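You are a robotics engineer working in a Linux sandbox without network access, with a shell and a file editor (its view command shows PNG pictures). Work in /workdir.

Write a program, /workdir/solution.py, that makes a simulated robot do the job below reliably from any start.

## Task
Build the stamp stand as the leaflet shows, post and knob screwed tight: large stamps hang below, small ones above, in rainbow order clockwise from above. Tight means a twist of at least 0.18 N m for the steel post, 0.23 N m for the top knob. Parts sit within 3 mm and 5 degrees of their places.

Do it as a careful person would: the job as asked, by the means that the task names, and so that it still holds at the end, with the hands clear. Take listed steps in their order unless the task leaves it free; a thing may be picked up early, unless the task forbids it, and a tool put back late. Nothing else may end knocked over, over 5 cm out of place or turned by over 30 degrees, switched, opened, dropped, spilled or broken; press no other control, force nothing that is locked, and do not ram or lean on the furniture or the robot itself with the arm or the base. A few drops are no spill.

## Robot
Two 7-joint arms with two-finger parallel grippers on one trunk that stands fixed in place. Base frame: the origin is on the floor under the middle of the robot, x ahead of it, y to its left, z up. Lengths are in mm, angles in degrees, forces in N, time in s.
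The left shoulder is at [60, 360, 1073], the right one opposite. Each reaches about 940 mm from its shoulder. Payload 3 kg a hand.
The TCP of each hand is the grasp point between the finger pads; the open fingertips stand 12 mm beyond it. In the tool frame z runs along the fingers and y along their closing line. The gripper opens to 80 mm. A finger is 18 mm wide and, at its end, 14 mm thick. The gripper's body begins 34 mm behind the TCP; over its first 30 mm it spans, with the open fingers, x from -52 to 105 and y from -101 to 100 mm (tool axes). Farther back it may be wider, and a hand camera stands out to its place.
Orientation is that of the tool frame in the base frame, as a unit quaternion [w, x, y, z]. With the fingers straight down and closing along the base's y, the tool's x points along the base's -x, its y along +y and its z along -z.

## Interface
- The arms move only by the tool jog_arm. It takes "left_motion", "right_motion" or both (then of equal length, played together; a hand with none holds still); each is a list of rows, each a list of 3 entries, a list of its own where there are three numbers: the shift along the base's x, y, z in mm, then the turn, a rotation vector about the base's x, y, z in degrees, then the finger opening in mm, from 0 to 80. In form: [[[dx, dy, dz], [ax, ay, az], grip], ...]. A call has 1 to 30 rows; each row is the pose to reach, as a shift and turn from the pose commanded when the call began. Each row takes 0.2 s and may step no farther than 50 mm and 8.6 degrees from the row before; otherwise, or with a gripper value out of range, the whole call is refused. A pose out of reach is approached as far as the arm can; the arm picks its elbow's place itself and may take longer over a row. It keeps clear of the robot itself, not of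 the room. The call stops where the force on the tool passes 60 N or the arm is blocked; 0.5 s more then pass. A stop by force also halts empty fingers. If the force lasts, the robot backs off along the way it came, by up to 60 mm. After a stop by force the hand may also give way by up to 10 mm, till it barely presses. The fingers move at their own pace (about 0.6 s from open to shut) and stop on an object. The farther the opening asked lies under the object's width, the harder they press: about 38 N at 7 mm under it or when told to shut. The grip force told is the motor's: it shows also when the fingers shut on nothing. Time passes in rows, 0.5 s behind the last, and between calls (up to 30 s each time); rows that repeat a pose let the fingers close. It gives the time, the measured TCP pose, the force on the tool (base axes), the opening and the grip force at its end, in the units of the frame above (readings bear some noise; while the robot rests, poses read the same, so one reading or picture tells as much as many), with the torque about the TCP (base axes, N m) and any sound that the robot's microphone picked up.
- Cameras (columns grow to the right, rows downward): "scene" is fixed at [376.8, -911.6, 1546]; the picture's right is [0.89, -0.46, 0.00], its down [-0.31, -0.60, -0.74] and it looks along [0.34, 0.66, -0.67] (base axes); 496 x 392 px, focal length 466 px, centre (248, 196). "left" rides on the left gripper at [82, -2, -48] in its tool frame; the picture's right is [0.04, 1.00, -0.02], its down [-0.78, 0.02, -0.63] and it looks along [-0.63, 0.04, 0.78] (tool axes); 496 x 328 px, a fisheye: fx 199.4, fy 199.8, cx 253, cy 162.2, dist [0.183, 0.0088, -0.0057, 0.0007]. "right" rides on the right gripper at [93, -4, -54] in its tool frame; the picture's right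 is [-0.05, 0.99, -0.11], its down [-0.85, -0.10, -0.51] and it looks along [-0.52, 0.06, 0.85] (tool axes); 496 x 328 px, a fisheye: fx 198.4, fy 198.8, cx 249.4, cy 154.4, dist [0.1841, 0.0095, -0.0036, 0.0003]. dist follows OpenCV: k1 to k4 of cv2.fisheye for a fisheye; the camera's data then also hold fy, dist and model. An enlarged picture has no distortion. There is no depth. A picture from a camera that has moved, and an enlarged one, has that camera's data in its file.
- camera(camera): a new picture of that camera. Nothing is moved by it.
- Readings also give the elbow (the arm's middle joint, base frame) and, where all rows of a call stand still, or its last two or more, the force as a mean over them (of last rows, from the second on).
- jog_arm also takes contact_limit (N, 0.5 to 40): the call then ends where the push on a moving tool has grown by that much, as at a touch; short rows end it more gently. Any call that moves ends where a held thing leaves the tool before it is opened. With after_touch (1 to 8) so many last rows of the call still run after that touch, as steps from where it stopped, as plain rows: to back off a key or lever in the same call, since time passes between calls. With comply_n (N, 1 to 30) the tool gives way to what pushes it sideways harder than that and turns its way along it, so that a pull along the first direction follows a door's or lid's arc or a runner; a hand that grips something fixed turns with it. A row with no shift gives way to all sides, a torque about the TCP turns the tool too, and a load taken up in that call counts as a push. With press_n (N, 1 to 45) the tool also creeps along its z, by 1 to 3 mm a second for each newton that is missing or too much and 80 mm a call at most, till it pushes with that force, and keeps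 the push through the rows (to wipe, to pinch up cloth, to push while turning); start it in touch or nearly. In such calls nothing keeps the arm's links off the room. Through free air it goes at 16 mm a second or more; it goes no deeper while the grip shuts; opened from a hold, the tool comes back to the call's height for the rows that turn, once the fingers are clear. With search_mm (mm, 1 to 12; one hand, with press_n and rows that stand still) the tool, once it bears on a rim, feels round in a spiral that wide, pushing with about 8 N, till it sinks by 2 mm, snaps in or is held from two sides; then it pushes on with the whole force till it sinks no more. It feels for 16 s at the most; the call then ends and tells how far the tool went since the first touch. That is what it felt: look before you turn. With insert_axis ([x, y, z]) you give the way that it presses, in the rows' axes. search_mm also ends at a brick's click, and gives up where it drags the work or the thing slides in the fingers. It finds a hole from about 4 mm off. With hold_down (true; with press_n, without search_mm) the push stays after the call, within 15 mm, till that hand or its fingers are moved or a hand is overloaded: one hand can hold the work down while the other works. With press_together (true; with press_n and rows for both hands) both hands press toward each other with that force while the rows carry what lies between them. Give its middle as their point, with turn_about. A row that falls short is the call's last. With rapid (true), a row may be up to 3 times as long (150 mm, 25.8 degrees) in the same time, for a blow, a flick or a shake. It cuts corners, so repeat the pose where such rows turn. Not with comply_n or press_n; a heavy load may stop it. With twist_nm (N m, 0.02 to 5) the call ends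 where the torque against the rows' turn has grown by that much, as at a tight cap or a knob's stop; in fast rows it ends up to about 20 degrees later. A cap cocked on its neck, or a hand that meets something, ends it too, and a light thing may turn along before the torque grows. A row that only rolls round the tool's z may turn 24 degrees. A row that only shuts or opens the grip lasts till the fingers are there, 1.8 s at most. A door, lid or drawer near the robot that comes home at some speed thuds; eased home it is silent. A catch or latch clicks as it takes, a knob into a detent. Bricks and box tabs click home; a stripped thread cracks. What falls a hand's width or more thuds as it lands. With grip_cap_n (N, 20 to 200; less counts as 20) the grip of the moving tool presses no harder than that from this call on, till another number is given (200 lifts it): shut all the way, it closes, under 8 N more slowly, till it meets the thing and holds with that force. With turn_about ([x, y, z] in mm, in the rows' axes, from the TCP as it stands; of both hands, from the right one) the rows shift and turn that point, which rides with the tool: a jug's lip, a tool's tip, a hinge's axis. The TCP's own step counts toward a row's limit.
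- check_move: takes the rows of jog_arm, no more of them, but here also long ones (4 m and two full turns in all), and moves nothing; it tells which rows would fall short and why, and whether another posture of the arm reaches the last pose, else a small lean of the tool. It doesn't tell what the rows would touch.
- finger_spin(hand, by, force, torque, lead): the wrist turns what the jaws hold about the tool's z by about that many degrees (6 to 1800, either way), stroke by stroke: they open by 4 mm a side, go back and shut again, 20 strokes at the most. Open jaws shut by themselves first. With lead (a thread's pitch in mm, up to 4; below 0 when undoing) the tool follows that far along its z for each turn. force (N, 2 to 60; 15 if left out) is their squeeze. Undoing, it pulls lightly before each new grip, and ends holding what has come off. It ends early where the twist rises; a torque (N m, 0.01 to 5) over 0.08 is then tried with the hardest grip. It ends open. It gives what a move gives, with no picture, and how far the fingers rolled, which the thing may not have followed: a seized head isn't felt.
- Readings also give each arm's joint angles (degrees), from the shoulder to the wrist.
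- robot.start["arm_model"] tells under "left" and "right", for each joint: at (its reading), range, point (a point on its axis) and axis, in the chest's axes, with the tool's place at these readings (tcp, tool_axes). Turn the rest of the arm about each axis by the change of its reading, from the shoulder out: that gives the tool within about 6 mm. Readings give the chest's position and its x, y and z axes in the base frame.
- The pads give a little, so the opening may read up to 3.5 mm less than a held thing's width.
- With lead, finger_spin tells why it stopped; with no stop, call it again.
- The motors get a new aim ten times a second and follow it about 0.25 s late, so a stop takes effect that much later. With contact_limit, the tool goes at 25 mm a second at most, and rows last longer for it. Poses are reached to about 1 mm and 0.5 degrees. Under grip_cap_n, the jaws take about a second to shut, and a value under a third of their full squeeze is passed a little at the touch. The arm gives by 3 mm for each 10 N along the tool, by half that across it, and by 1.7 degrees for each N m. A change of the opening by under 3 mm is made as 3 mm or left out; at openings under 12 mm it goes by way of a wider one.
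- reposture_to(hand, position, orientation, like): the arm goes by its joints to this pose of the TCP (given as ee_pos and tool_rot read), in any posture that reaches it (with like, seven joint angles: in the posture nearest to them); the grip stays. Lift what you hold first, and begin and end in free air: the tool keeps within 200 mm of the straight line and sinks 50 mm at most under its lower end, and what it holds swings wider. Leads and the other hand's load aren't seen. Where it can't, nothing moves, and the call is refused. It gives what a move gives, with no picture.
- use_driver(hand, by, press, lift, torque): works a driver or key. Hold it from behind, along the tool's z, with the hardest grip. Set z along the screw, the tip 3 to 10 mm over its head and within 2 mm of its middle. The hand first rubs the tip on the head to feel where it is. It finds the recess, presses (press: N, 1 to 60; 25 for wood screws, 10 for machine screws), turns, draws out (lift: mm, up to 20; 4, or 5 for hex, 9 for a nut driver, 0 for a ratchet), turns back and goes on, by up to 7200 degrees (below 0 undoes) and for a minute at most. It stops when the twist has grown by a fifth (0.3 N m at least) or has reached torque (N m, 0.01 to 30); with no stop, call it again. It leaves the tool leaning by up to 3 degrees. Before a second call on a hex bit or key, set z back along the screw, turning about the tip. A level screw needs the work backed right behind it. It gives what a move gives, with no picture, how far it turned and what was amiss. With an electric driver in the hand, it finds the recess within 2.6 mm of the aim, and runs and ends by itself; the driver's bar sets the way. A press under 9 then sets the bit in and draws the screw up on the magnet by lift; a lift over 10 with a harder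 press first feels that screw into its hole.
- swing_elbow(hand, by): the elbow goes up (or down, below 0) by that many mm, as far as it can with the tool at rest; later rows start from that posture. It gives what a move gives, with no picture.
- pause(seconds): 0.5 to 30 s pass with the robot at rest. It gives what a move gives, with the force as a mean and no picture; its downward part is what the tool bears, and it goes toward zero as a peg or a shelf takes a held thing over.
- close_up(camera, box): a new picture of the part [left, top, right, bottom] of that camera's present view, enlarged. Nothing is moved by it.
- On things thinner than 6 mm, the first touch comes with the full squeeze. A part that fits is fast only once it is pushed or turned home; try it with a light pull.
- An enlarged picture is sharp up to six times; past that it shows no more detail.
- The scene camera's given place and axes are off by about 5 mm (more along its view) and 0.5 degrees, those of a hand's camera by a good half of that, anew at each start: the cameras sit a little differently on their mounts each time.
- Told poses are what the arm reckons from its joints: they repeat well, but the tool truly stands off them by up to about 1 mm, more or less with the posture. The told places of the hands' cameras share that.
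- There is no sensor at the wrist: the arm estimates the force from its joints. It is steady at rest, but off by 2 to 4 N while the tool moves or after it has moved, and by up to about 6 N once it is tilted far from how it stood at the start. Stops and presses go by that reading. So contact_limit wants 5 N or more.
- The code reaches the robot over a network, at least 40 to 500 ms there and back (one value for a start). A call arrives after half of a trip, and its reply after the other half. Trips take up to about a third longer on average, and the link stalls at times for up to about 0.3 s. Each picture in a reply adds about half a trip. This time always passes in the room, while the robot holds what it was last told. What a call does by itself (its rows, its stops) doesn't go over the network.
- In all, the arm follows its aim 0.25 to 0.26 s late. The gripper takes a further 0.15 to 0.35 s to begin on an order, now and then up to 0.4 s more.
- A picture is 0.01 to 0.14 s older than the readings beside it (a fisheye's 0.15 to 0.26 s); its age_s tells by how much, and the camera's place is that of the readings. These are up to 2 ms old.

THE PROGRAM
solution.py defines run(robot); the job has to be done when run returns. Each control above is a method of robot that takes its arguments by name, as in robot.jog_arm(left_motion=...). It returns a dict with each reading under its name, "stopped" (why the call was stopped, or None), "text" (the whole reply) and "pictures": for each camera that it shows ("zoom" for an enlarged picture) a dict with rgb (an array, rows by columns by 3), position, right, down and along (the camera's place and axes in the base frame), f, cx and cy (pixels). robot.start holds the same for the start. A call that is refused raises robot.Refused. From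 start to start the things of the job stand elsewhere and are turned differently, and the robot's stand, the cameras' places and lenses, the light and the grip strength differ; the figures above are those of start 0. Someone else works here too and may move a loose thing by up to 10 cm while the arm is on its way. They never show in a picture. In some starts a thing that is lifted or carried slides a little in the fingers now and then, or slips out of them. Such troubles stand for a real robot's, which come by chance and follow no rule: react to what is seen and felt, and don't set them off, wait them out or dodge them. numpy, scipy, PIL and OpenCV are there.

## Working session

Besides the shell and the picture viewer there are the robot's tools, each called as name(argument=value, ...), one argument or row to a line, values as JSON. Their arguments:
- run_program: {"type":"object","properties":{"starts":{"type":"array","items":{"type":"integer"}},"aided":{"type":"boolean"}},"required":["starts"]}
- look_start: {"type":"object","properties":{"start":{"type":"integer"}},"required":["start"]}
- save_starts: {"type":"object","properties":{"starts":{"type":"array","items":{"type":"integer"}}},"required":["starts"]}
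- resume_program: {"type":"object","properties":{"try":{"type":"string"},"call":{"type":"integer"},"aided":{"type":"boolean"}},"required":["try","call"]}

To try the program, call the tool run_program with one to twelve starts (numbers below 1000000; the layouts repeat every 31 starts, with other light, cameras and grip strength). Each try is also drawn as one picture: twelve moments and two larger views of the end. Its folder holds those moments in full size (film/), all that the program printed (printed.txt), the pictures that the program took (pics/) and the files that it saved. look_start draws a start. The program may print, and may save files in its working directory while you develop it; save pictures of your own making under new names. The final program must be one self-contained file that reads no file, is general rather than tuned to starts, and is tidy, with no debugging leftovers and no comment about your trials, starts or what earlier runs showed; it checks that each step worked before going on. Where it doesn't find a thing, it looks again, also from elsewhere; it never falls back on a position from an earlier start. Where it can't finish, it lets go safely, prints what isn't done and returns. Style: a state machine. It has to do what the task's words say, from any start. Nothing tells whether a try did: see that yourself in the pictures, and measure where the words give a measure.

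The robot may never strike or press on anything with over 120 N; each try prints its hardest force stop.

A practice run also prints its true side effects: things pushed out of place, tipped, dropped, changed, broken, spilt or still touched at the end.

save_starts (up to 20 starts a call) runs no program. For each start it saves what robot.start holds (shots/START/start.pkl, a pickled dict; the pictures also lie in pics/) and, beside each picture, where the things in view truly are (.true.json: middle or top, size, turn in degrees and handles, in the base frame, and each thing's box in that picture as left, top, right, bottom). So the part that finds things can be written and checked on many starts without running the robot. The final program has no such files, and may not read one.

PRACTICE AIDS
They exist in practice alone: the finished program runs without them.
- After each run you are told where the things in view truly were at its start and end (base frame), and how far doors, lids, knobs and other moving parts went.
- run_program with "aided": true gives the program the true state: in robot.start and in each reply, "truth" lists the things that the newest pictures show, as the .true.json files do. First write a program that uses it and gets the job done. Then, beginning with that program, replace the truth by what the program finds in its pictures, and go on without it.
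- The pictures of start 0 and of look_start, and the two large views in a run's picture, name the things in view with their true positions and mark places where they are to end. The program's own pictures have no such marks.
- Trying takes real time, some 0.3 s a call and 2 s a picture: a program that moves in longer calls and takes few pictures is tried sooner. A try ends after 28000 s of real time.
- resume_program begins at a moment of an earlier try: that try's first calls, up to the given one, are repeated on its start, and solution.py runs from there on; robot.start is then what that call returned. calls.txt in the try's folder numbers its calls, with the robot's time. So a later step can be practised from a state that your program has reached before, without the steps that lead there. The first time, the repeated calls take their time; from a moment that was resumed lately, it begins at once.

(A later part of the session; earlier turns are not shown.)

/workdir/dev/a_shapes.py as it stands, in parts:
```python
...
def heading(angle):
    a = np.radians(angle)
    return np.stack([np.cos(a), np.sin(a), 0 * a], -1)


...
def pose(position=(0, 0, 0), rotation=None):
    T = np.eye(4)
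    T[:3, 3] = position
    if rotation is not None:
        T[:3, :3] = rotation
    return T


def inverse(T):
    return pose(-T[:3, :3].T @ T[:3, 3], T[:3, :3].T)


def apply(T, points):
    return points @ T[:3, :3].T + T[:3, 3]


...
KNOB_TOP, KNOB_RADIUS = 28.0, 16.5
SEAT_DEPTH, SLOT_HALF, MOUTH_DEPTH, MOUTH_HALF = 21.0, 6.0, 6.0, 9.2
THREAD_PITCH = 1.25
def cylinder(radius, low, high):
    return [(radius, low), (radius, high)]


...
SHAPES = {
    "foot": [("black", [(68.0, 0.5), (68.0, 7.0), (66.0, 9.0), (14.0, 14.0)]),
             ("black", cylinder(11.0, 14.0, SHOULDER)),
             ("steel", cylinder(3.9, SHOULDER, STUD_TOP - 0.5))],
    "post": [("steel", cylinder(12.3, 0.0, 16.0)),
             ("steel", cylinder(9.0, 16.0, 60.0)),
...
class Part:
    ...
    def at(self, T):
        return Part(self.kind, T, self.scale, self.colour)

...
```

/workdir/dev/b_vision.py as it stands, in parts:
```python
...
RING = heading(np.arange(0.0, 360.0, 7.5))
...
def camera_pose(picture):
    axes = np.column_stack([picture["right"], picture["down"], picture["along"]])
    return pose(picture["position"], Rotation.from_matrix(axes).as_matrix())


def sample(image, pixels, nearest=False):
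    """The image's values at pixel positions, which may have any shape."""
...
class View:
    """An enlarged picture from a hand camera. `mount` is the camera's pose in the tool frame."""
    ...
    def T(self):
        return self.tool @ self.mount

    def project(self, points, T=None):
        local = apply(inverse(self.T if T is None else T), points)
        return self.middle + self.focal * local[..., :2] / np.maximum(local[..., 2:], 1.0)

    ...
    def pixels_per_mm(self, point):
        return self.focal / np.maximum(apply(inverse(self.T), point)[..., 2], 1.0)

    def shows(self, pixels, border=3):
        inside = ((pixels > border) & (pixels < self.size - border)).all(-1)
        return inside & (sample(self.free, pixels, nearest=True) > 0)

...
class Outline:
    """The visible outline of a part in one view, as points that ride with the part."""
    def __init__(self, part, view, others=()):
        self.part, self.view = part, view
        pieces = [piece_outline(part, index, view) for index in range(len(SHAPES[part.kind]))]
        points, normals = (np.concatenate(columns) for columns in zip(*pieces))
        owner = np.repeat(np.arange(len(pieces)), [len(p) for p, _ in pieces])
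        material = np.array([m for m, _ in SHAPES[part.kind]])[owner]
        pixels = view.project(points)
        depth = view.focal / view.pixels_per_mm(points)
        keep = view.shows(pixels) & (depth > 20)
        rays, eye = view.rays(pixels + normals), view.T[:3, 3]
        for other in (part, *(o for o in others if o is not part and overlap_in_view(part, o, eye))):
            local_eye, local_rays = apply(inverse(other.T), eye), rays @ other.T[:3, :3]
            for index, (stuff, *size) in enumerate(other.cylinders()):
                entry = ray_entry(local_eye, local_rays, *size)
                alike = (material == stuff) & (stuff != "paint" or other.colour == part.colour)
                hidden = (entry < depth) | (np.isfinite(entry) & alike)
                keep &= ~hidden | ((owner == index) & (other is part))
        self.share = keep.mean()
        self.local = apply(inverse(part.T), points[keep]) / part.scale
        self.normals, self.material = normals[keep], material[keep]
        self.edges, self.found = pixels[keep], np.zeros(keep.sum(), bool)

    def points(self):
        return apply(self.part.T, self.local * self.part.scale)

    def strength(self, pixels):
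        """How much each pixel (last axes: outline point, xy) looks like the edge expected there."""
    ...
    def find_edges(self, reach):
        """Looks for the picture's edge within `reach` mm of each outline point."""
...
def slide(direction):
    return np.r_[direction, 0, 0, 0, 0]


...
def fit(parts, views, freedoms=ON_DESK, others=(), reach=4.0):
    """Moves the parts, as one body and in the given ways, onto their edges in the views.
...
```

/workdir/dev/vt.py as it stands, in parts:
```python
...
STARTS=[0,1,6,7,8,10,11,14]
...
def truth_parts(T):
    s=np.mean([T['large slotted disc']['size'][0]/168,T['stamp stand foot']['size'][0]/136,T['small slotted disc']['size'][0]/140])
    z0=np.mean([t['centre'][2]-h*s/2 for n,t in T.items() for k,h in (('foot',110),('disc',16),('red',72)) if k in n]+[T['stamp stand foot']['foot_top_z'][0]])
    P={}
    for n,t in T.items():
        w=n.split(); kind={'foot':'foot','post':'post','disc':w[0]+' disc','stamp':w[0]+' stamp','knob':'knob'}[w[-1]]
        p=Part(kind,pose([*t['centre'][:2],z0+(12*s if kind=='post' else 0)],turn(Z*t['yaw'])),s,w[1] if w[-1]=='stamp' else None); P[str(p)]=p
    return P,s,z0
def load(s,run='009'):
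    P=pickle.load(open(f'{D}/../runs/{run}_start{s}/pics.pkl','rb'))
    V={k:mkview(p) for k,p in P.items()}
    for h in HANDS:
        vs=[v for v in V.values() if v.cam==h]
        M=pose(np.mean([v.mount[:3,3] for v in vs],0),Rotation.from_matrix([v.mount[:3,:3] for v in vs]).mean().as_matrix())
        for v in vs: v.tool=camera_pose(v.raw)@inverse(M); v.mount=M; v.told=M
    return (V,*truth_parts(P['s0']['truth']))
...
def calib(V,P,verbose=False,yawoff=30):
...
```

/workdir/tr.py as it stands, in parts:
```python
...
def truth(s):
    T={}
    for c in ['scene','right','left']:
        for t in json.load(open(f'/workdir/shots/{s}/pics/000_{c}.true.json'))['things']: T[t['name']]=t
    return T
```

View /tmp/m.png

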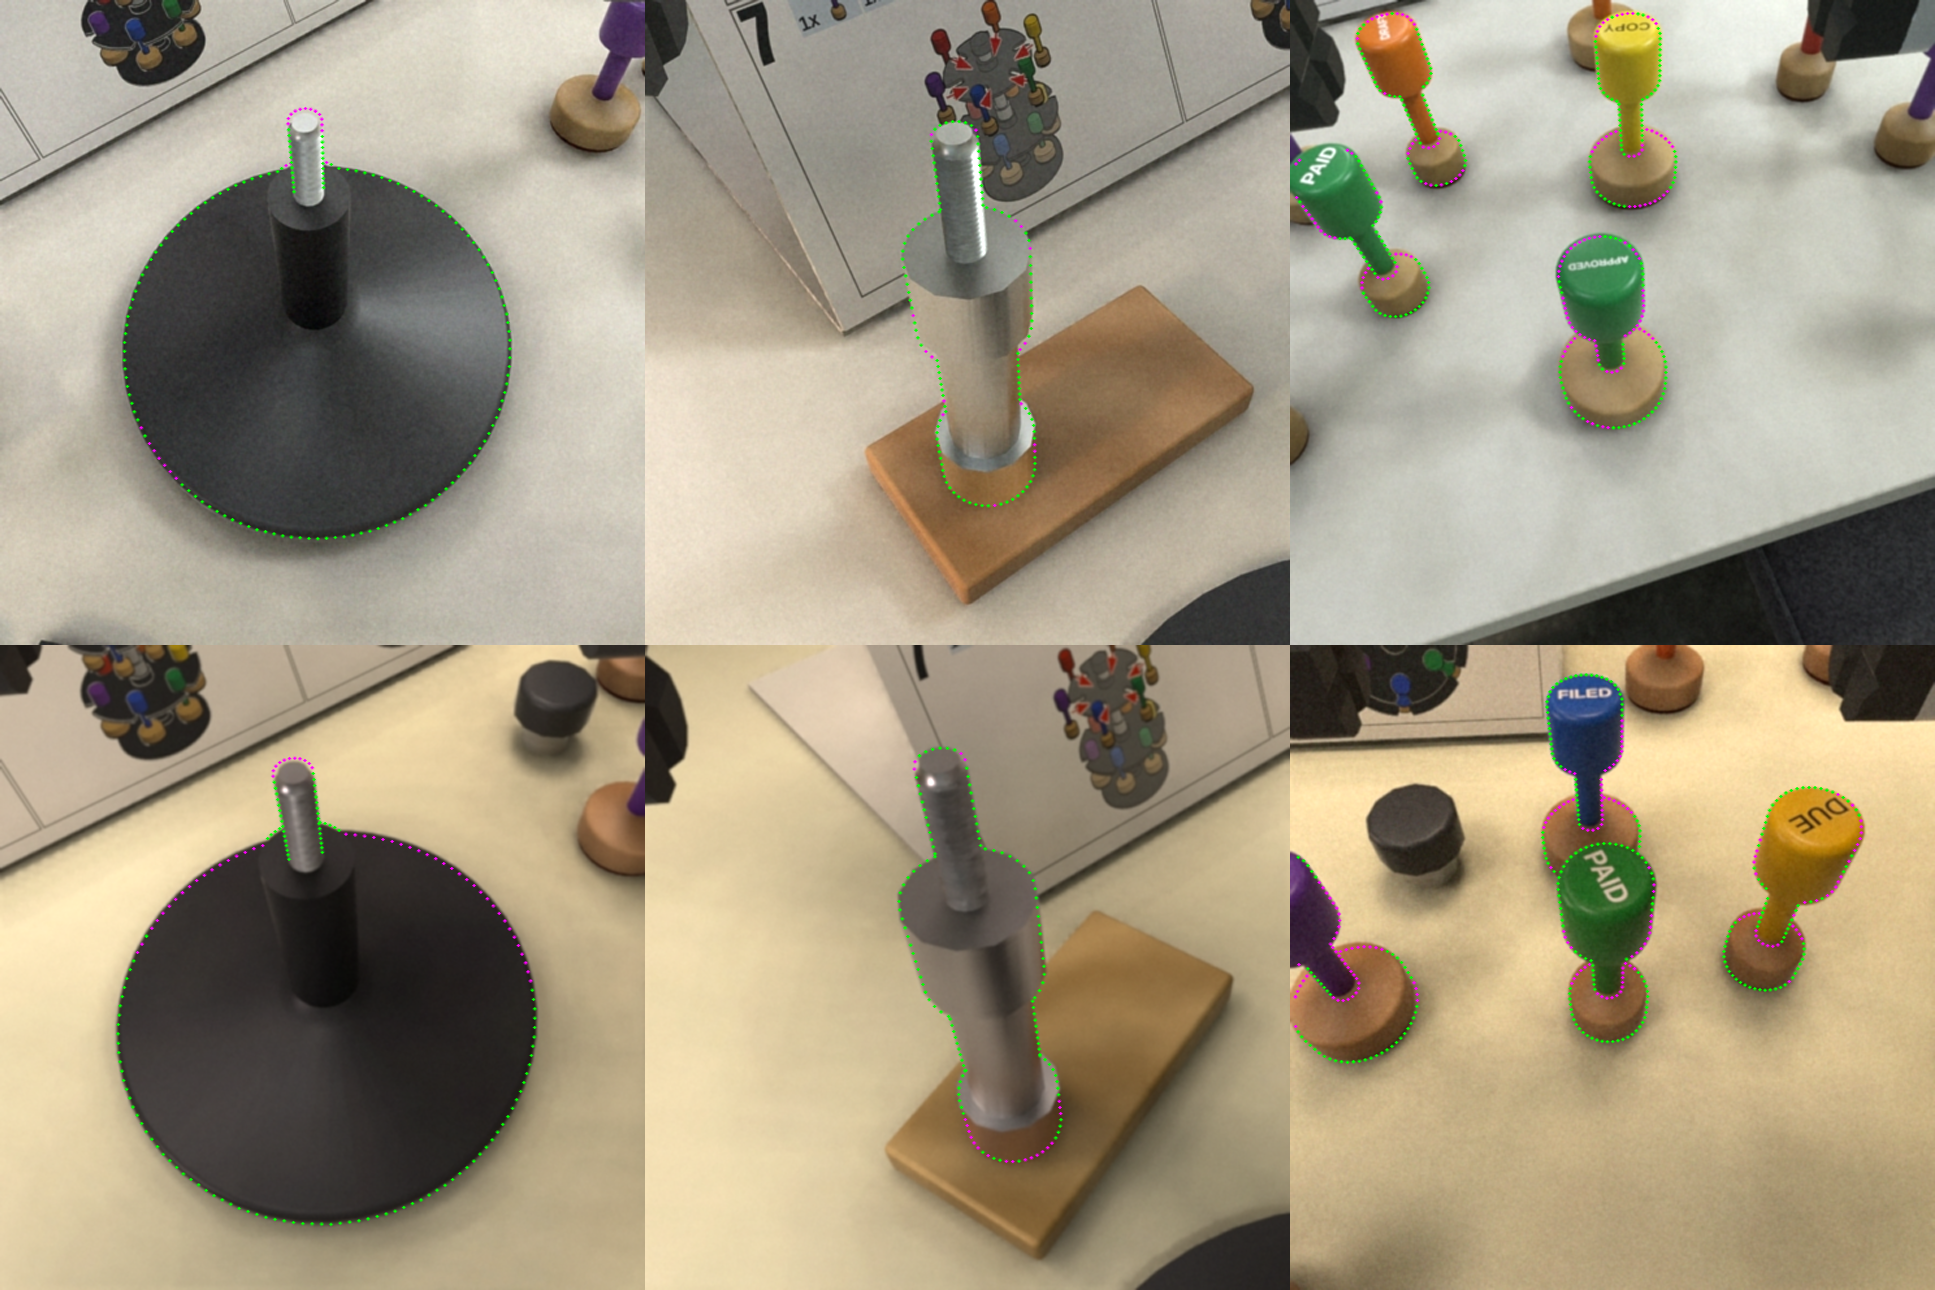

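```bash
cd /workdir/dev; sed -i 's/MOUTH_HALF = 21.0, 6.0, 6.0, 9.2/MOUTH_HALF = 21.6, 5.9, 6.0, 10.1/' a_shapes.py; sed -i 's/        self.normals, self.material = normals\[keep\], material\[keep\]/        self.normals, self.material, self.owner = normals[keep], material[keep], owner[keep]/' b_vision.py; cat > t3.py <<'E'
from vt import *
sys.path.insert(0,'..'); from tr import truth
from scipy.optimize import least_squares
obs=[]
for s in STARTS:
    V,P,sc,z0=load(s); o=calib(V,P)
    for n,ks in (('foot',['fo','far_f_left','far_f_right']),('post',['po','far_po'])):
        for k in ks: obs.append((P[n].at(P[n].T),V[k],[q for q in P.values() if q is not P[n]]))
    for k in('st0','st1'):
        v=V[k]
        for p in P.values():
            if p.colour and v.shows(v.project(p.centre)[None],50)[0]: obs.append((p.at(p.T),v,[q for q in P.values() if q is not p]))
for s in (1,2,4):
    P,sc,z0=truth_parts(truth(s))
    for k,p in pickle.load(open(f'../runs/003_start{s}/zooms.pkl','rb')).items():
        v=View(p,pose([0,0,5000]),inverse(pose([0,0,5000]))@camera_pose(p),80); v.free[:]=1
        ps=[q for q in P.values() if v.shows(v.project(q.centre)[None],50)[0]]
        ols=[Outline(q,v,list(P.values())) for q in ps]
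        g=np.array(list(itertools.product(np.arange(-60,61,1.5),repeat=2)))
        e=sum(np.minimum(o.strength(v.project(o.points())+g[:,None]),20).sum(1) for o in ols if len(o.local))
        v.middle=v.middle+g[e.argmax()]
        for q in ps:
            if 'disc' not in q.kind: obs.append((q.at(q.T),v,[x for x in P.values() if x is not q]))
def shapes(x):
    d=dict(zip(names,x)); g=type('g',(),d)
    st=lambda r:[("wood",[(r-g.b0,0),(r,g.b1),(r,g.b2),(r-1.5,g.b3),(5,g.b4)]),("paint",cylinder(g.nr,g.b4,g.hu)),("paint",[(g.hr-1.5,g.hu),(g.hr,g.h1),(g.hr,g.h2),(g.h3,72)])]
    stud=("steel",[(g.sr,g.sh),(g.sr,g.s1),(g.s2,110)])
    return {'large stamp':st(18),'small stamp':st(12),'foot':[("black",[(68-g.f0,0),(68,1.5),(68,g.f1),(66,g.f2),(14,16)]),("black",cylinder(g.cr,16,g.sh)),stud],
      'post':[("steel",cylinder(g.pr,0,g.p1)),("steel",cylinder(g.ps,g.p1,g.p2)),("steel",cylinder(g.pr,g.p2,g.psh)),stud]}
x0=dict(b0=1.2,b1=3,b2=12,b3=14,b4=18,nr=4.25,hu=50,hr=11,h1=51.5,h2=69.5,h3=9,sr=3.9,sh=82,s1=109,s2=3,f0=.5,f1=7,f2=9,cr=11,pr=12.3,p1=16,ps=9,p2=60,psh=82)
names=list(x0); x=np.array(list(x0.values()),float); xi=x.copy()
for it in range(4):
    SHAPES.update(shapes(x)); data=[]
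    for p,v,oth in obs:
        sc=fit([p],[v],(slide(v.T[:3,0]),slide(v.T[:3,1])),oth,reach=4 if it==0 else 1)
        o=Outline(p,v,oth)
        if o.share>.3 and sc>.3:
            o.find_edges(1.5 if it<2 else 1); data.append(o)
    def res(x):
        S=shapes(x); out=[]
        for o in data:
            r=np.zeros(len(o.local))
            for i,(m,prof) in enumerate(S[o.part.kind]):
                fl=o.view.project(apply(o.part.T,np.concatenate([RING*a+Z*b for a,b in prof])*o.part.scale)); k=o.owner==i
                r[k]=(fl@o.normals[k].T).max(0)-(o.edges[k]*o.normals[k]).sum(1)
            r=r[o.found]/o.view.pixels_per_mm(o.part.centre); N=o.normals[o.found]
            out.append(r-N@np.linalg.lstsq(N,r,rcond=None)[0])
        return np.r_[np.concatenate(out),(x-xi)*.1]
    r=least_squares(res,x,loss='cauchy',f_scale=.3,max_nfev=6,diff_step=1e-3); x=r.x
    print(len(data),np.median(abs(r.fun)),{k:round(float(np.median([o.part.score for o in data if o.part.kind==k])),2) for k in shapes(x)})
print({n:round(float(a),2) for n,a in zip(names,x)})
E
time python3 t3.py
```

```text
119 0.17505186951369978 {'large stamp': 0.71, 'small stamp': 0.74, 'foot': 0.73, 'post': 0.85}
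119 0.16030286056167453 {'large stamp': 0.79, 'small stamp': 0.82, 'foot': 0.93, 'post': 0.92}
119 0.1427160758573732 {'large stamp': 0.8, 'small stamp': 0.87, 'foot': 0.94, 'post': 0.92}
119 0.14285383427390108 {'large stamp': 0.81, 'small stamp': 0.86, 'foot': 0.94, 'post': 0.92}
{'b0': 0.77, 'b1': 3.43, 'b2': 14.35, 'b3': 15.4, 'b4': 19.89, 'nr': 4.28, 'hu': 49.57, 'hr': 11.21, 'h1': 50.7, 'h2': 70.28, 'h3': 9.78, 'sr': 3.93, 'sh': 81.16, 's1': 106.97, 's2': 2.3, 'f0': 0.18, 'f1': 7.84, 'f2': 10.42, 'cr': 10.88, 'pr': 12.29, 'p1': 17.83, 'ps': 8.85, 'p2': 61.85, 'psh': 81.64}
real	0m26.816s
user	0m27.809s
sys	0m1.807s
```

```bash
cd /workdir/dev; cat > t4.py <<'E'
from vt import *
# leaflet and knob geometry, colour statistics
col={}
ims=[]
for s in STARTS:
    V,P,sc,z0=load(s); o=calib(V,P)
    for k in ('s0','s1','s2','st0','st1'):
        v=V[k]
        for p in P.values():
            if not p.colour: continue
            ol=Outline(p,v,list(P.values()))
            if ol.share<.45: continue
            u=v.project(ol.points())-ol.normals*2.5*v.pixels_per_mm(p.centre)
            for nm,m in ((p.colour,ol.owner==2),('wood',ol.owner==0)):
                if m.sum()>8: col.setdefault(nm,[]).append([np.median(sample(a,u[m],True)) for a in (v.hue,v.saturation,v.rgb.max(2))]+[np.percentile(sample(v.saturation,u[m],True),15)])
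        u=v.project(P['foot'].origin+heading(np.arange(120,300,10.))*110); u=u[v.shows(u)]
        if len(u)>8: col.setdefault('table',[]).append([np.median(sample(a,u,True)) for a in (v.hue,v.saturation,v.rgb.max(2))]+[0])
    if s in (0,8):
        v=V['s2']; f=P['foot'].origin
        gx,gy=np.meshgrid(np.arange(400,-260,-1.2),np.arange(400,-400,-1.2),indexing='ij')
        im=0
        G=f+np.stack([gx,gy,gx*0],-1)
        im=np.clip(sample(v.rgb,v.project(G))*1.4,0,255).astype('uint8')
        ims.append(im)
for k,a in col.items():
    a=np.array(a); print(k,len(a),*[np.percentile(a[:,i],[0,5,50,95,100]) for i in range(4)])
# leaflet corners from scene zooms
p=json=None
import json
for run,s in (('002_start5',5),):
    j=json.load(open(f'../runs/{run}/pics/001_zoom.json')); print(j)
E
python3 t4.py; cd ..; python3 - <<'E'
from PIL import Image
ims=[Image.open(f'/workdir/shots/{s}/pics/000_scene.png').crop(b).resize((750,750),Image.BICUBIC) for s,b in ((1,(200,20,450,270)),(3,(200,0,450,250)))]
m=Image.new('RGB',(1500,750)); m.paste(ims[0],(0,0)); m.paste(ims[1],(750,0)); m.save('/tmp/m.png')
E
```

```text
wood 290 [ 24.03  25.04  38.67  50.56 278.12] [0.24 0.37 0.49 0.59 0.65] [ 57.53  72.85  96.88 130.52 150.22] [0.09 0.25 0.43 0.54 0.61]
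yellow 55 [37.52 38.05 48.75 58.06 60.42] [0.44 0.57 0.72 0.88 0.93] [100.08 109.73 131.81 177.87 181.79] [0.27 0.38 0.64 0.81 0.89]
green 49 [ 72.86  80.94 118.29 134.97 138.69] [0.24 0.33 0.45 0.58 0.61] [ 64.62  70.37  88.64 117.04 138.35] [0.18 0.26 0.37 0.51 0.57]
purple 50 [ 24.17  50.61 278.31 293.2  300.26] [0.13 0.2  0.34 0.48 0.54] [ 45.    68.66  85.72 123.25 140.56] [0.06 0.1  0.24 0.44 0.49]
red 42 [-1.97 -1.56 10.24 20.21 33.39] [0.3  0.45 0.61 0.77 0.82] [ 85.82  98.01 114.78 153.21 162.32] [0.23 0.28 0.52 0.7  0.8 ]
orange 43 [15.28 16.04 25.4  33.4  33.91] [0.57 0.58 0.66 0.79 0.85] [ 97.24 111.22 136.3  178.08 188.75] [0.36 0.46 0.61 0.73 0.74]
blue 43 [217.32 217.9  221.98 228.67 229.42] [0.19 0.26 0.44 0.61 0.66] [ 66.93  77.23  91.96 133.56 152.73] [0.07 0.09 0.29 0.52 0.59]
table 22 [24.59 25.82 59.73 79.12 89.17] [0.05 0.06 0.2  0.32 0.32] [113.81 122.75 144.09 159.9  173.38] [0. 0. 0. 0. 0.]
{'position': [405.8, -237.7, 1867.9], 'right': [0.1377, -0.9905, 0.0], 'down': [-0.9589, -0.1333, -0.2504], 'along': [0.248, 0.0345, -0.9681], 'f': 1052.9, 'cx': 373.1, 'cy': 422.7, 'age_s': 0.033}
```

View /tmp/m.png

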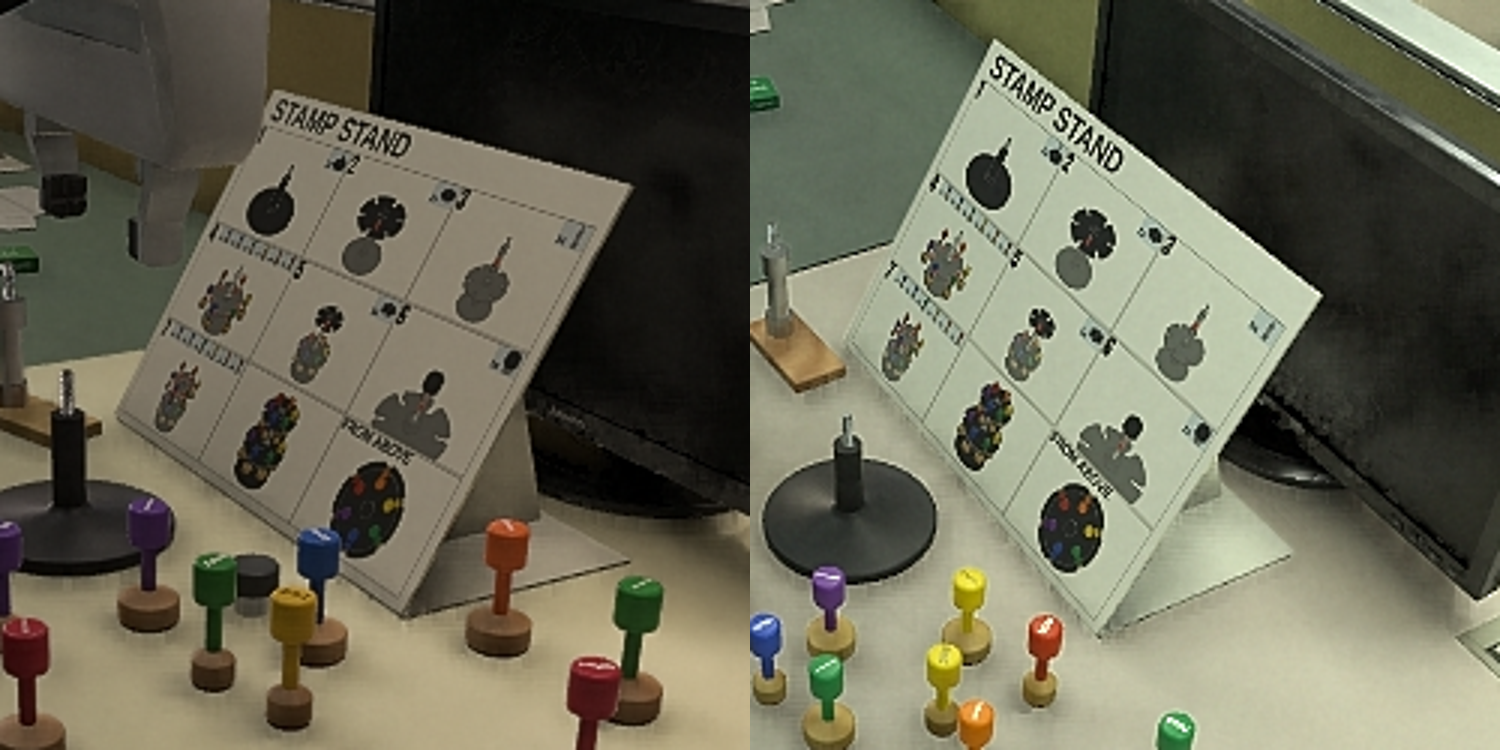

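```bash
cd /workdir && ls -la . dev runs && cat dev/a_shapes.py
```

```text
.:
total 44
drwxr-xr-x  7 agent agent 4096 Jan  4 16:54 .
drwxr-xr-x 22 root  root  4096 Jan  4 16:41 ..
drwxr-xr-x  2 agent agent 4096 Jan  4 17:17 dev
-rw-r--r--  1 agent agent  524 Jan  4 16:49 mont.py
drwxr-xr-x  2 agent agent 4096 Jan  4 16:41 pics
drwxr-xr-x 20 agent agent 4096 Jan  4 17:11 runs
drwxr-xr-x 18 agent agent 4096 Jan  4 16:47 shots
-rw-r--r--  1 agent agent 7019 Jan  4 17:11 solution.py
drwxr-xr-x  3 agent agent 4096 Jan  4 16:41 start0
-rw-r--r--  1 agent agent  204 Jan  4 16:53 tr.py

dev:
total 84
drwxr-xr-x 2 agent agent  4096 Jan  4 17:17 .
drwxr-xr-x 7 agent agent  4096 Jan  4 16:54 ..
-rw-r--r-- 1 agent agent  6277 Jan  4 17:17 a_shapes.py
-rw-r--r-- 1 agent agent 14288 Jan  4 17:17 b_vision.py
-rw-r--r-- 1 agent agent  4229 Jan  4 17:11 base.py
-rw-r--r-- 1 agent agent  1178 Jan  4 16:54 e1.py
-rw-r--r-- 1 agent agent  1484 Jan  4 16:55 e2.py
-rw-r--r-- 1 agent agent   901 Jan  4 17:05 e3.py
-rw-r--r-- 1 agent agent  2790 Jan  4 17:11 e4.py
-rwxr-xr-x 1 agent agent   178 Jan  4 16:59 lg
-rw-r--r-- 1 agent agent   782 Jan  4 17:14 t1.py
-rw-r--r-- 1 agent agent  1164 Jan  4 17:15 t2.py
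-rw-r--r-- 1 agent agent  3196 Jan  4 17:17 t3.py
-rw-r--r-- 1 agent agent  1474 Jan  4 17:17 t4.py
-rw-r--r-- 1 agent agent  3336 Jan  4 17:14 vt.py

runs:
total 80
drwxr-xr-x 20 agent agent 4096 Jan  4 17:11 .
drwxr-xr-x  7 agent agent 4096 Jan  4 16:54 ..
drwxr-xr-x  4 agent agent 4096 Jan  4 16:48 002_start5
drwxr-xr-x  4 agent agent 4096 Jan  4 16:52 003_start1
drwxr-xr-x  4 agent agent 4096 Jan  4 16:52 003_start2
drwxr-xr-x  4 agent agent 4096 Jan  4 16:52 003_start4
drwxr-xr-x  4 agent agent 4096 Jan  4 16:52 003_start5
drwxr-xr-x  4 agent agent 4096 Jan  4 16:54 004_start4
drwxr-xr-x  4 agent agent 4096 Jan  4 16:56 005_start1
drwxr-xr-x  4 agent agent 4096 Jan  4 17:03 006_start1
drwxr-xr-x  4 agent agent 4096 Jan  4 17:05 007_start1
drwxr-xr-x  4 agent agent 4096 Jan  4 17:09 008_start1
drwxr-xr-x  4 agent agent 4096 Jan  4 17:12 009_start0
drwxr-xr-x  4 agent agent 4096 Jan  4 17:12 009_start1
drwxr-xr-x  4 agent agent 4096 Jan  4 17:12 009_start10
drwxr-xr-x  4 agent agent 4096 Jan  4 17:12 009_start11
drwxr-xr-x  4 agent agent 4096 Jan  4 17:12 009_start14
drwxr-xr-x  4 agent agent 4096 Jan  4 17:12 009_start6
drwxr-xr-x  4 agent agent 4096 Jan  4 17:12 009_start7
drwxr-xr-x  4 agent agent 4096 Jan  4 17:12 009_start8
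"""Builds the stamp stand: large disc, post, large stamps, small disc, knob, small stamps.

The parts are found by fitting their outlines to pictures from the hand cameras. Every move is
checked against a model of the arm and of the things on the desk. A state machine goes through
the leaflet's steps and checks each one before it begins the next.

Lengths are in mm, angles in degrees, forces in N. Poses are 4 x 4 matrices in the base frame.
"""
import itertools

import cv2
import numpy as np
from scipy import ndimage
from scipy.spatial.transform import Rotation

HANDS = ("left", "right")
RAINBOW = ("red", "orange", "yellow", "green", "blue", "purple")
X, Y, Z = np.eye(3)


# ---------------------------------------------------------------- geometry

def norm(v):
    return np.linalg.norm(v, axis=-1)


def unit(v):
    return v / np.maximum(norm(v), 1e-9)[..., None]


def wrap(angle, period=360.0):
    return (angle + period / 2) % period - period / 2


def bearing(v):
    return np.degrees(np.arctan2(v[..., 1], v[..., 0]))


def heading(angle):
    a = np.radians(angle)
    return np.stack([np.cos(a), np.sin(a), 0 * a], -1)


def angle_between(a, b):
    return np.degrees(np.arccos(np.clip((unit(a) * unit(b)).sum(-1), -1, 1)))


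def turn(vector):
    return Rotation.from_rotvec(vector, degrees=True).as_matrix()


def turn_vector(matrix):
    return Rotation.from_matrix(matrix).as_rotvec(degrees=True)


def swing(a, b):
    """The smallest turn, as a rotation vector, that takes direction a to direction b."""
    return unit(np.cross(a, b) + 1e-9 * X) * angle_between(a, b)


def pose(position=(0, 0, 0), rotation=None):
    T = np.eye(4)
    T[:3, 3] = position
    if rotation is not None:
        T[:3, :3] = rotation
    return T


def inverse(T):
    return pose(-T[:3, :3].T @ T[:3, 3], T[:3, :3].T)


def apply(T, points):
    return points @ T[:3, :3].T + T[:3, 3]


def shifted(T, shift):
    return pose(T[:3, 3] + shift, T[:3, :3])


def turned(T, vector, about=None):
    """The pose T turned by a rotation vector about a point (its own origin if none is given)."""
    R = turn(vector)
    about = T[:3, 3] if about is None else about
    return pose(about + R @ (T[:3, 3] - about), R @ T[:3, :3])


# ---------------------------------------------------------------- the parts
# The kit's proportions at scale 1; the scale itself is measured. A part is a stack of convex
# pieces round its z axis, each with a material and a profile of (radius, height) points.

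PLATE, HUB_TOP = 4.0, 16.0
SHOULDER, STUD_TOP = 82.0, 110.0
HEAD_UNDER, HEAD_TOP, HEAD_RADIUS = 50.0, 72.0, 11.0
KNOB_TOP, KNOB_RADIUS = 28.0, 16.5
SEAT_DEPTH, SLOT_HALF, MOUTH_DEPTH, MOUTH_HALF = 21.6, 5.9, 6.0, 10.1
THREAD_PITCH = 1.25


def cylinder(radius, low, high):
    return [(radius, low), (radius, high)]


def stamp_pieces(r):
    return [("wood", [(r - 0.7, 2.2), (r, 3.5), (r, 12.0), (r - 1.5, 14.0), (5.0, 18.0)]),
            ("paint", cylinder(4.25, 18.0, HEAD_UNDER)),
            ("paint", [(10.0, HEAD_UNDER), (HEAD_RADIUS, 51.5), (HEAD_RADIUS, 69.0), (10.3, 71.0), (8.5, HEAD_TOP)])]


def disc_pieces(r):
    return [("black", cylinder(r, 0.0, PLATE)), ("black", cylinder(15.0, PLATE, HUB_TOP))]


SHAPES = {
    "foot": [("black", [(68.0, 0.5), (68.0, 7.0), (66.0, 9.0), (14.0, 14.0)]),
             ("black", cylinder(11.0, 14.0, SHOULDER)),
             ("steel", cylinder(3.9, SHOULDER, STUD_TOP - 0.5))],
    "post": [("steel", cylinder(12.3, 0.0, 16.0)),
             ("steel", cylinder(9.0, 16.0, 60.0)),
             ("steel", cylinder(12.3, 60.0, SHOULDER)),
             ("steel", cylinder(3.9, SHOULDER, STUD_TOP - 0.5))],
    "knob": [("steel", cylinder(12.0, 0.0, 12.0)),
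             ("black", [(KNOB_RADIUS, 12.0), (KNOB_RADIUS, 26.0), (14.5, KNOB_TOP)])],
    "large disc": disc_pieces(84.0),
    "small disc": disc_pieces(70.0),
    "large stamp": stamp_pieces(18.0),
    "small stamp": stamp_pieces(12.0),
}


def disc_outline(radius):
    """Points on the rim and in the six slots of a disc, with the outward normal at each."""
    seat = radius - SEAT_DEPTH
    lip = np.array([np.sqrt(radius ** 2 - MOUTH_HALF ** 2), MOUTH_HALF, 0])
    throat = np.array([radius - MOUTH_DEPTH, SLOT_HALF, 0])
    half = [(seat * X + SLOT_HALF * heading(a), -heading(a)) for a in (165.0, 135.0, 105.0)]
    half += [(x * X + SLOT_HALF * Y, -Y) for x in np.linspace(seat + 2, throat[0] - 1.5, 4)]
    half += [((lip + throat) / 2, unit(np.cross(lip - throat, Z)))]
    half += [(radius * heading(a), heading(a)) for a in np.linspace(bearing(lip) + 2, 28.5, 7)]
    half = np.array(half)
    slot = np.concatenate([half, half * [1, -1, 1]])
    whole = np.concatenate([slot @ turn(Z * 60 * k).T for k in range(6)])
    return whole[:, 0], whole[:, 1]


class Part:
    """One part of the kit, with the pose that it is believed to have."""

    def __init__(self, kind, T, scale, colour=None):
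        self.kind, self.T, self.scale, self.colour = kind, T, scale, colour
        self.score = 0.0

    def __str__(self):
        return self.kind.replace(" ", f" {self.colour} ") if self.colour else self.kind

    def at(self, T):
        return Part(self.kind, T, self.scale, self.colour)

    @property
    def origin(self):
        return self.T[:3, 3]

    @property
    def axis(self):
        return self.T[:3, 2]

    @property
    def yaw(self):
        return bearing(self.T[:3, 0])

    @property
    def radius(self):
        return self.scale * max(r for _, profile in SHAPES[self.kind] for r, _ in profile)

    @property
    def height(self):
        return self.scale * SHAPES[self.kind][-1][1][-1][1]

    @property
    def centre(self):
        return self.origin + self.axis * self.height / 2

    def point(self, height):
        """The point on the axis at a height given in the kit's proportions."""
        return self.origin + self.axis * height * self.scale

    def cylinders(self):
        """The pieces as plain cylinders: material, radius, lower end, upper end."""
        for material, profile in SHAPES[self.kind]:
            radius = max(r for r, _ in profile)
            heights = [h for r, h in profile if r > 0.7 * radius]
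            yield material, radius * self.scale, heights[0] * self.scale, heights[-1] * self.scale
```

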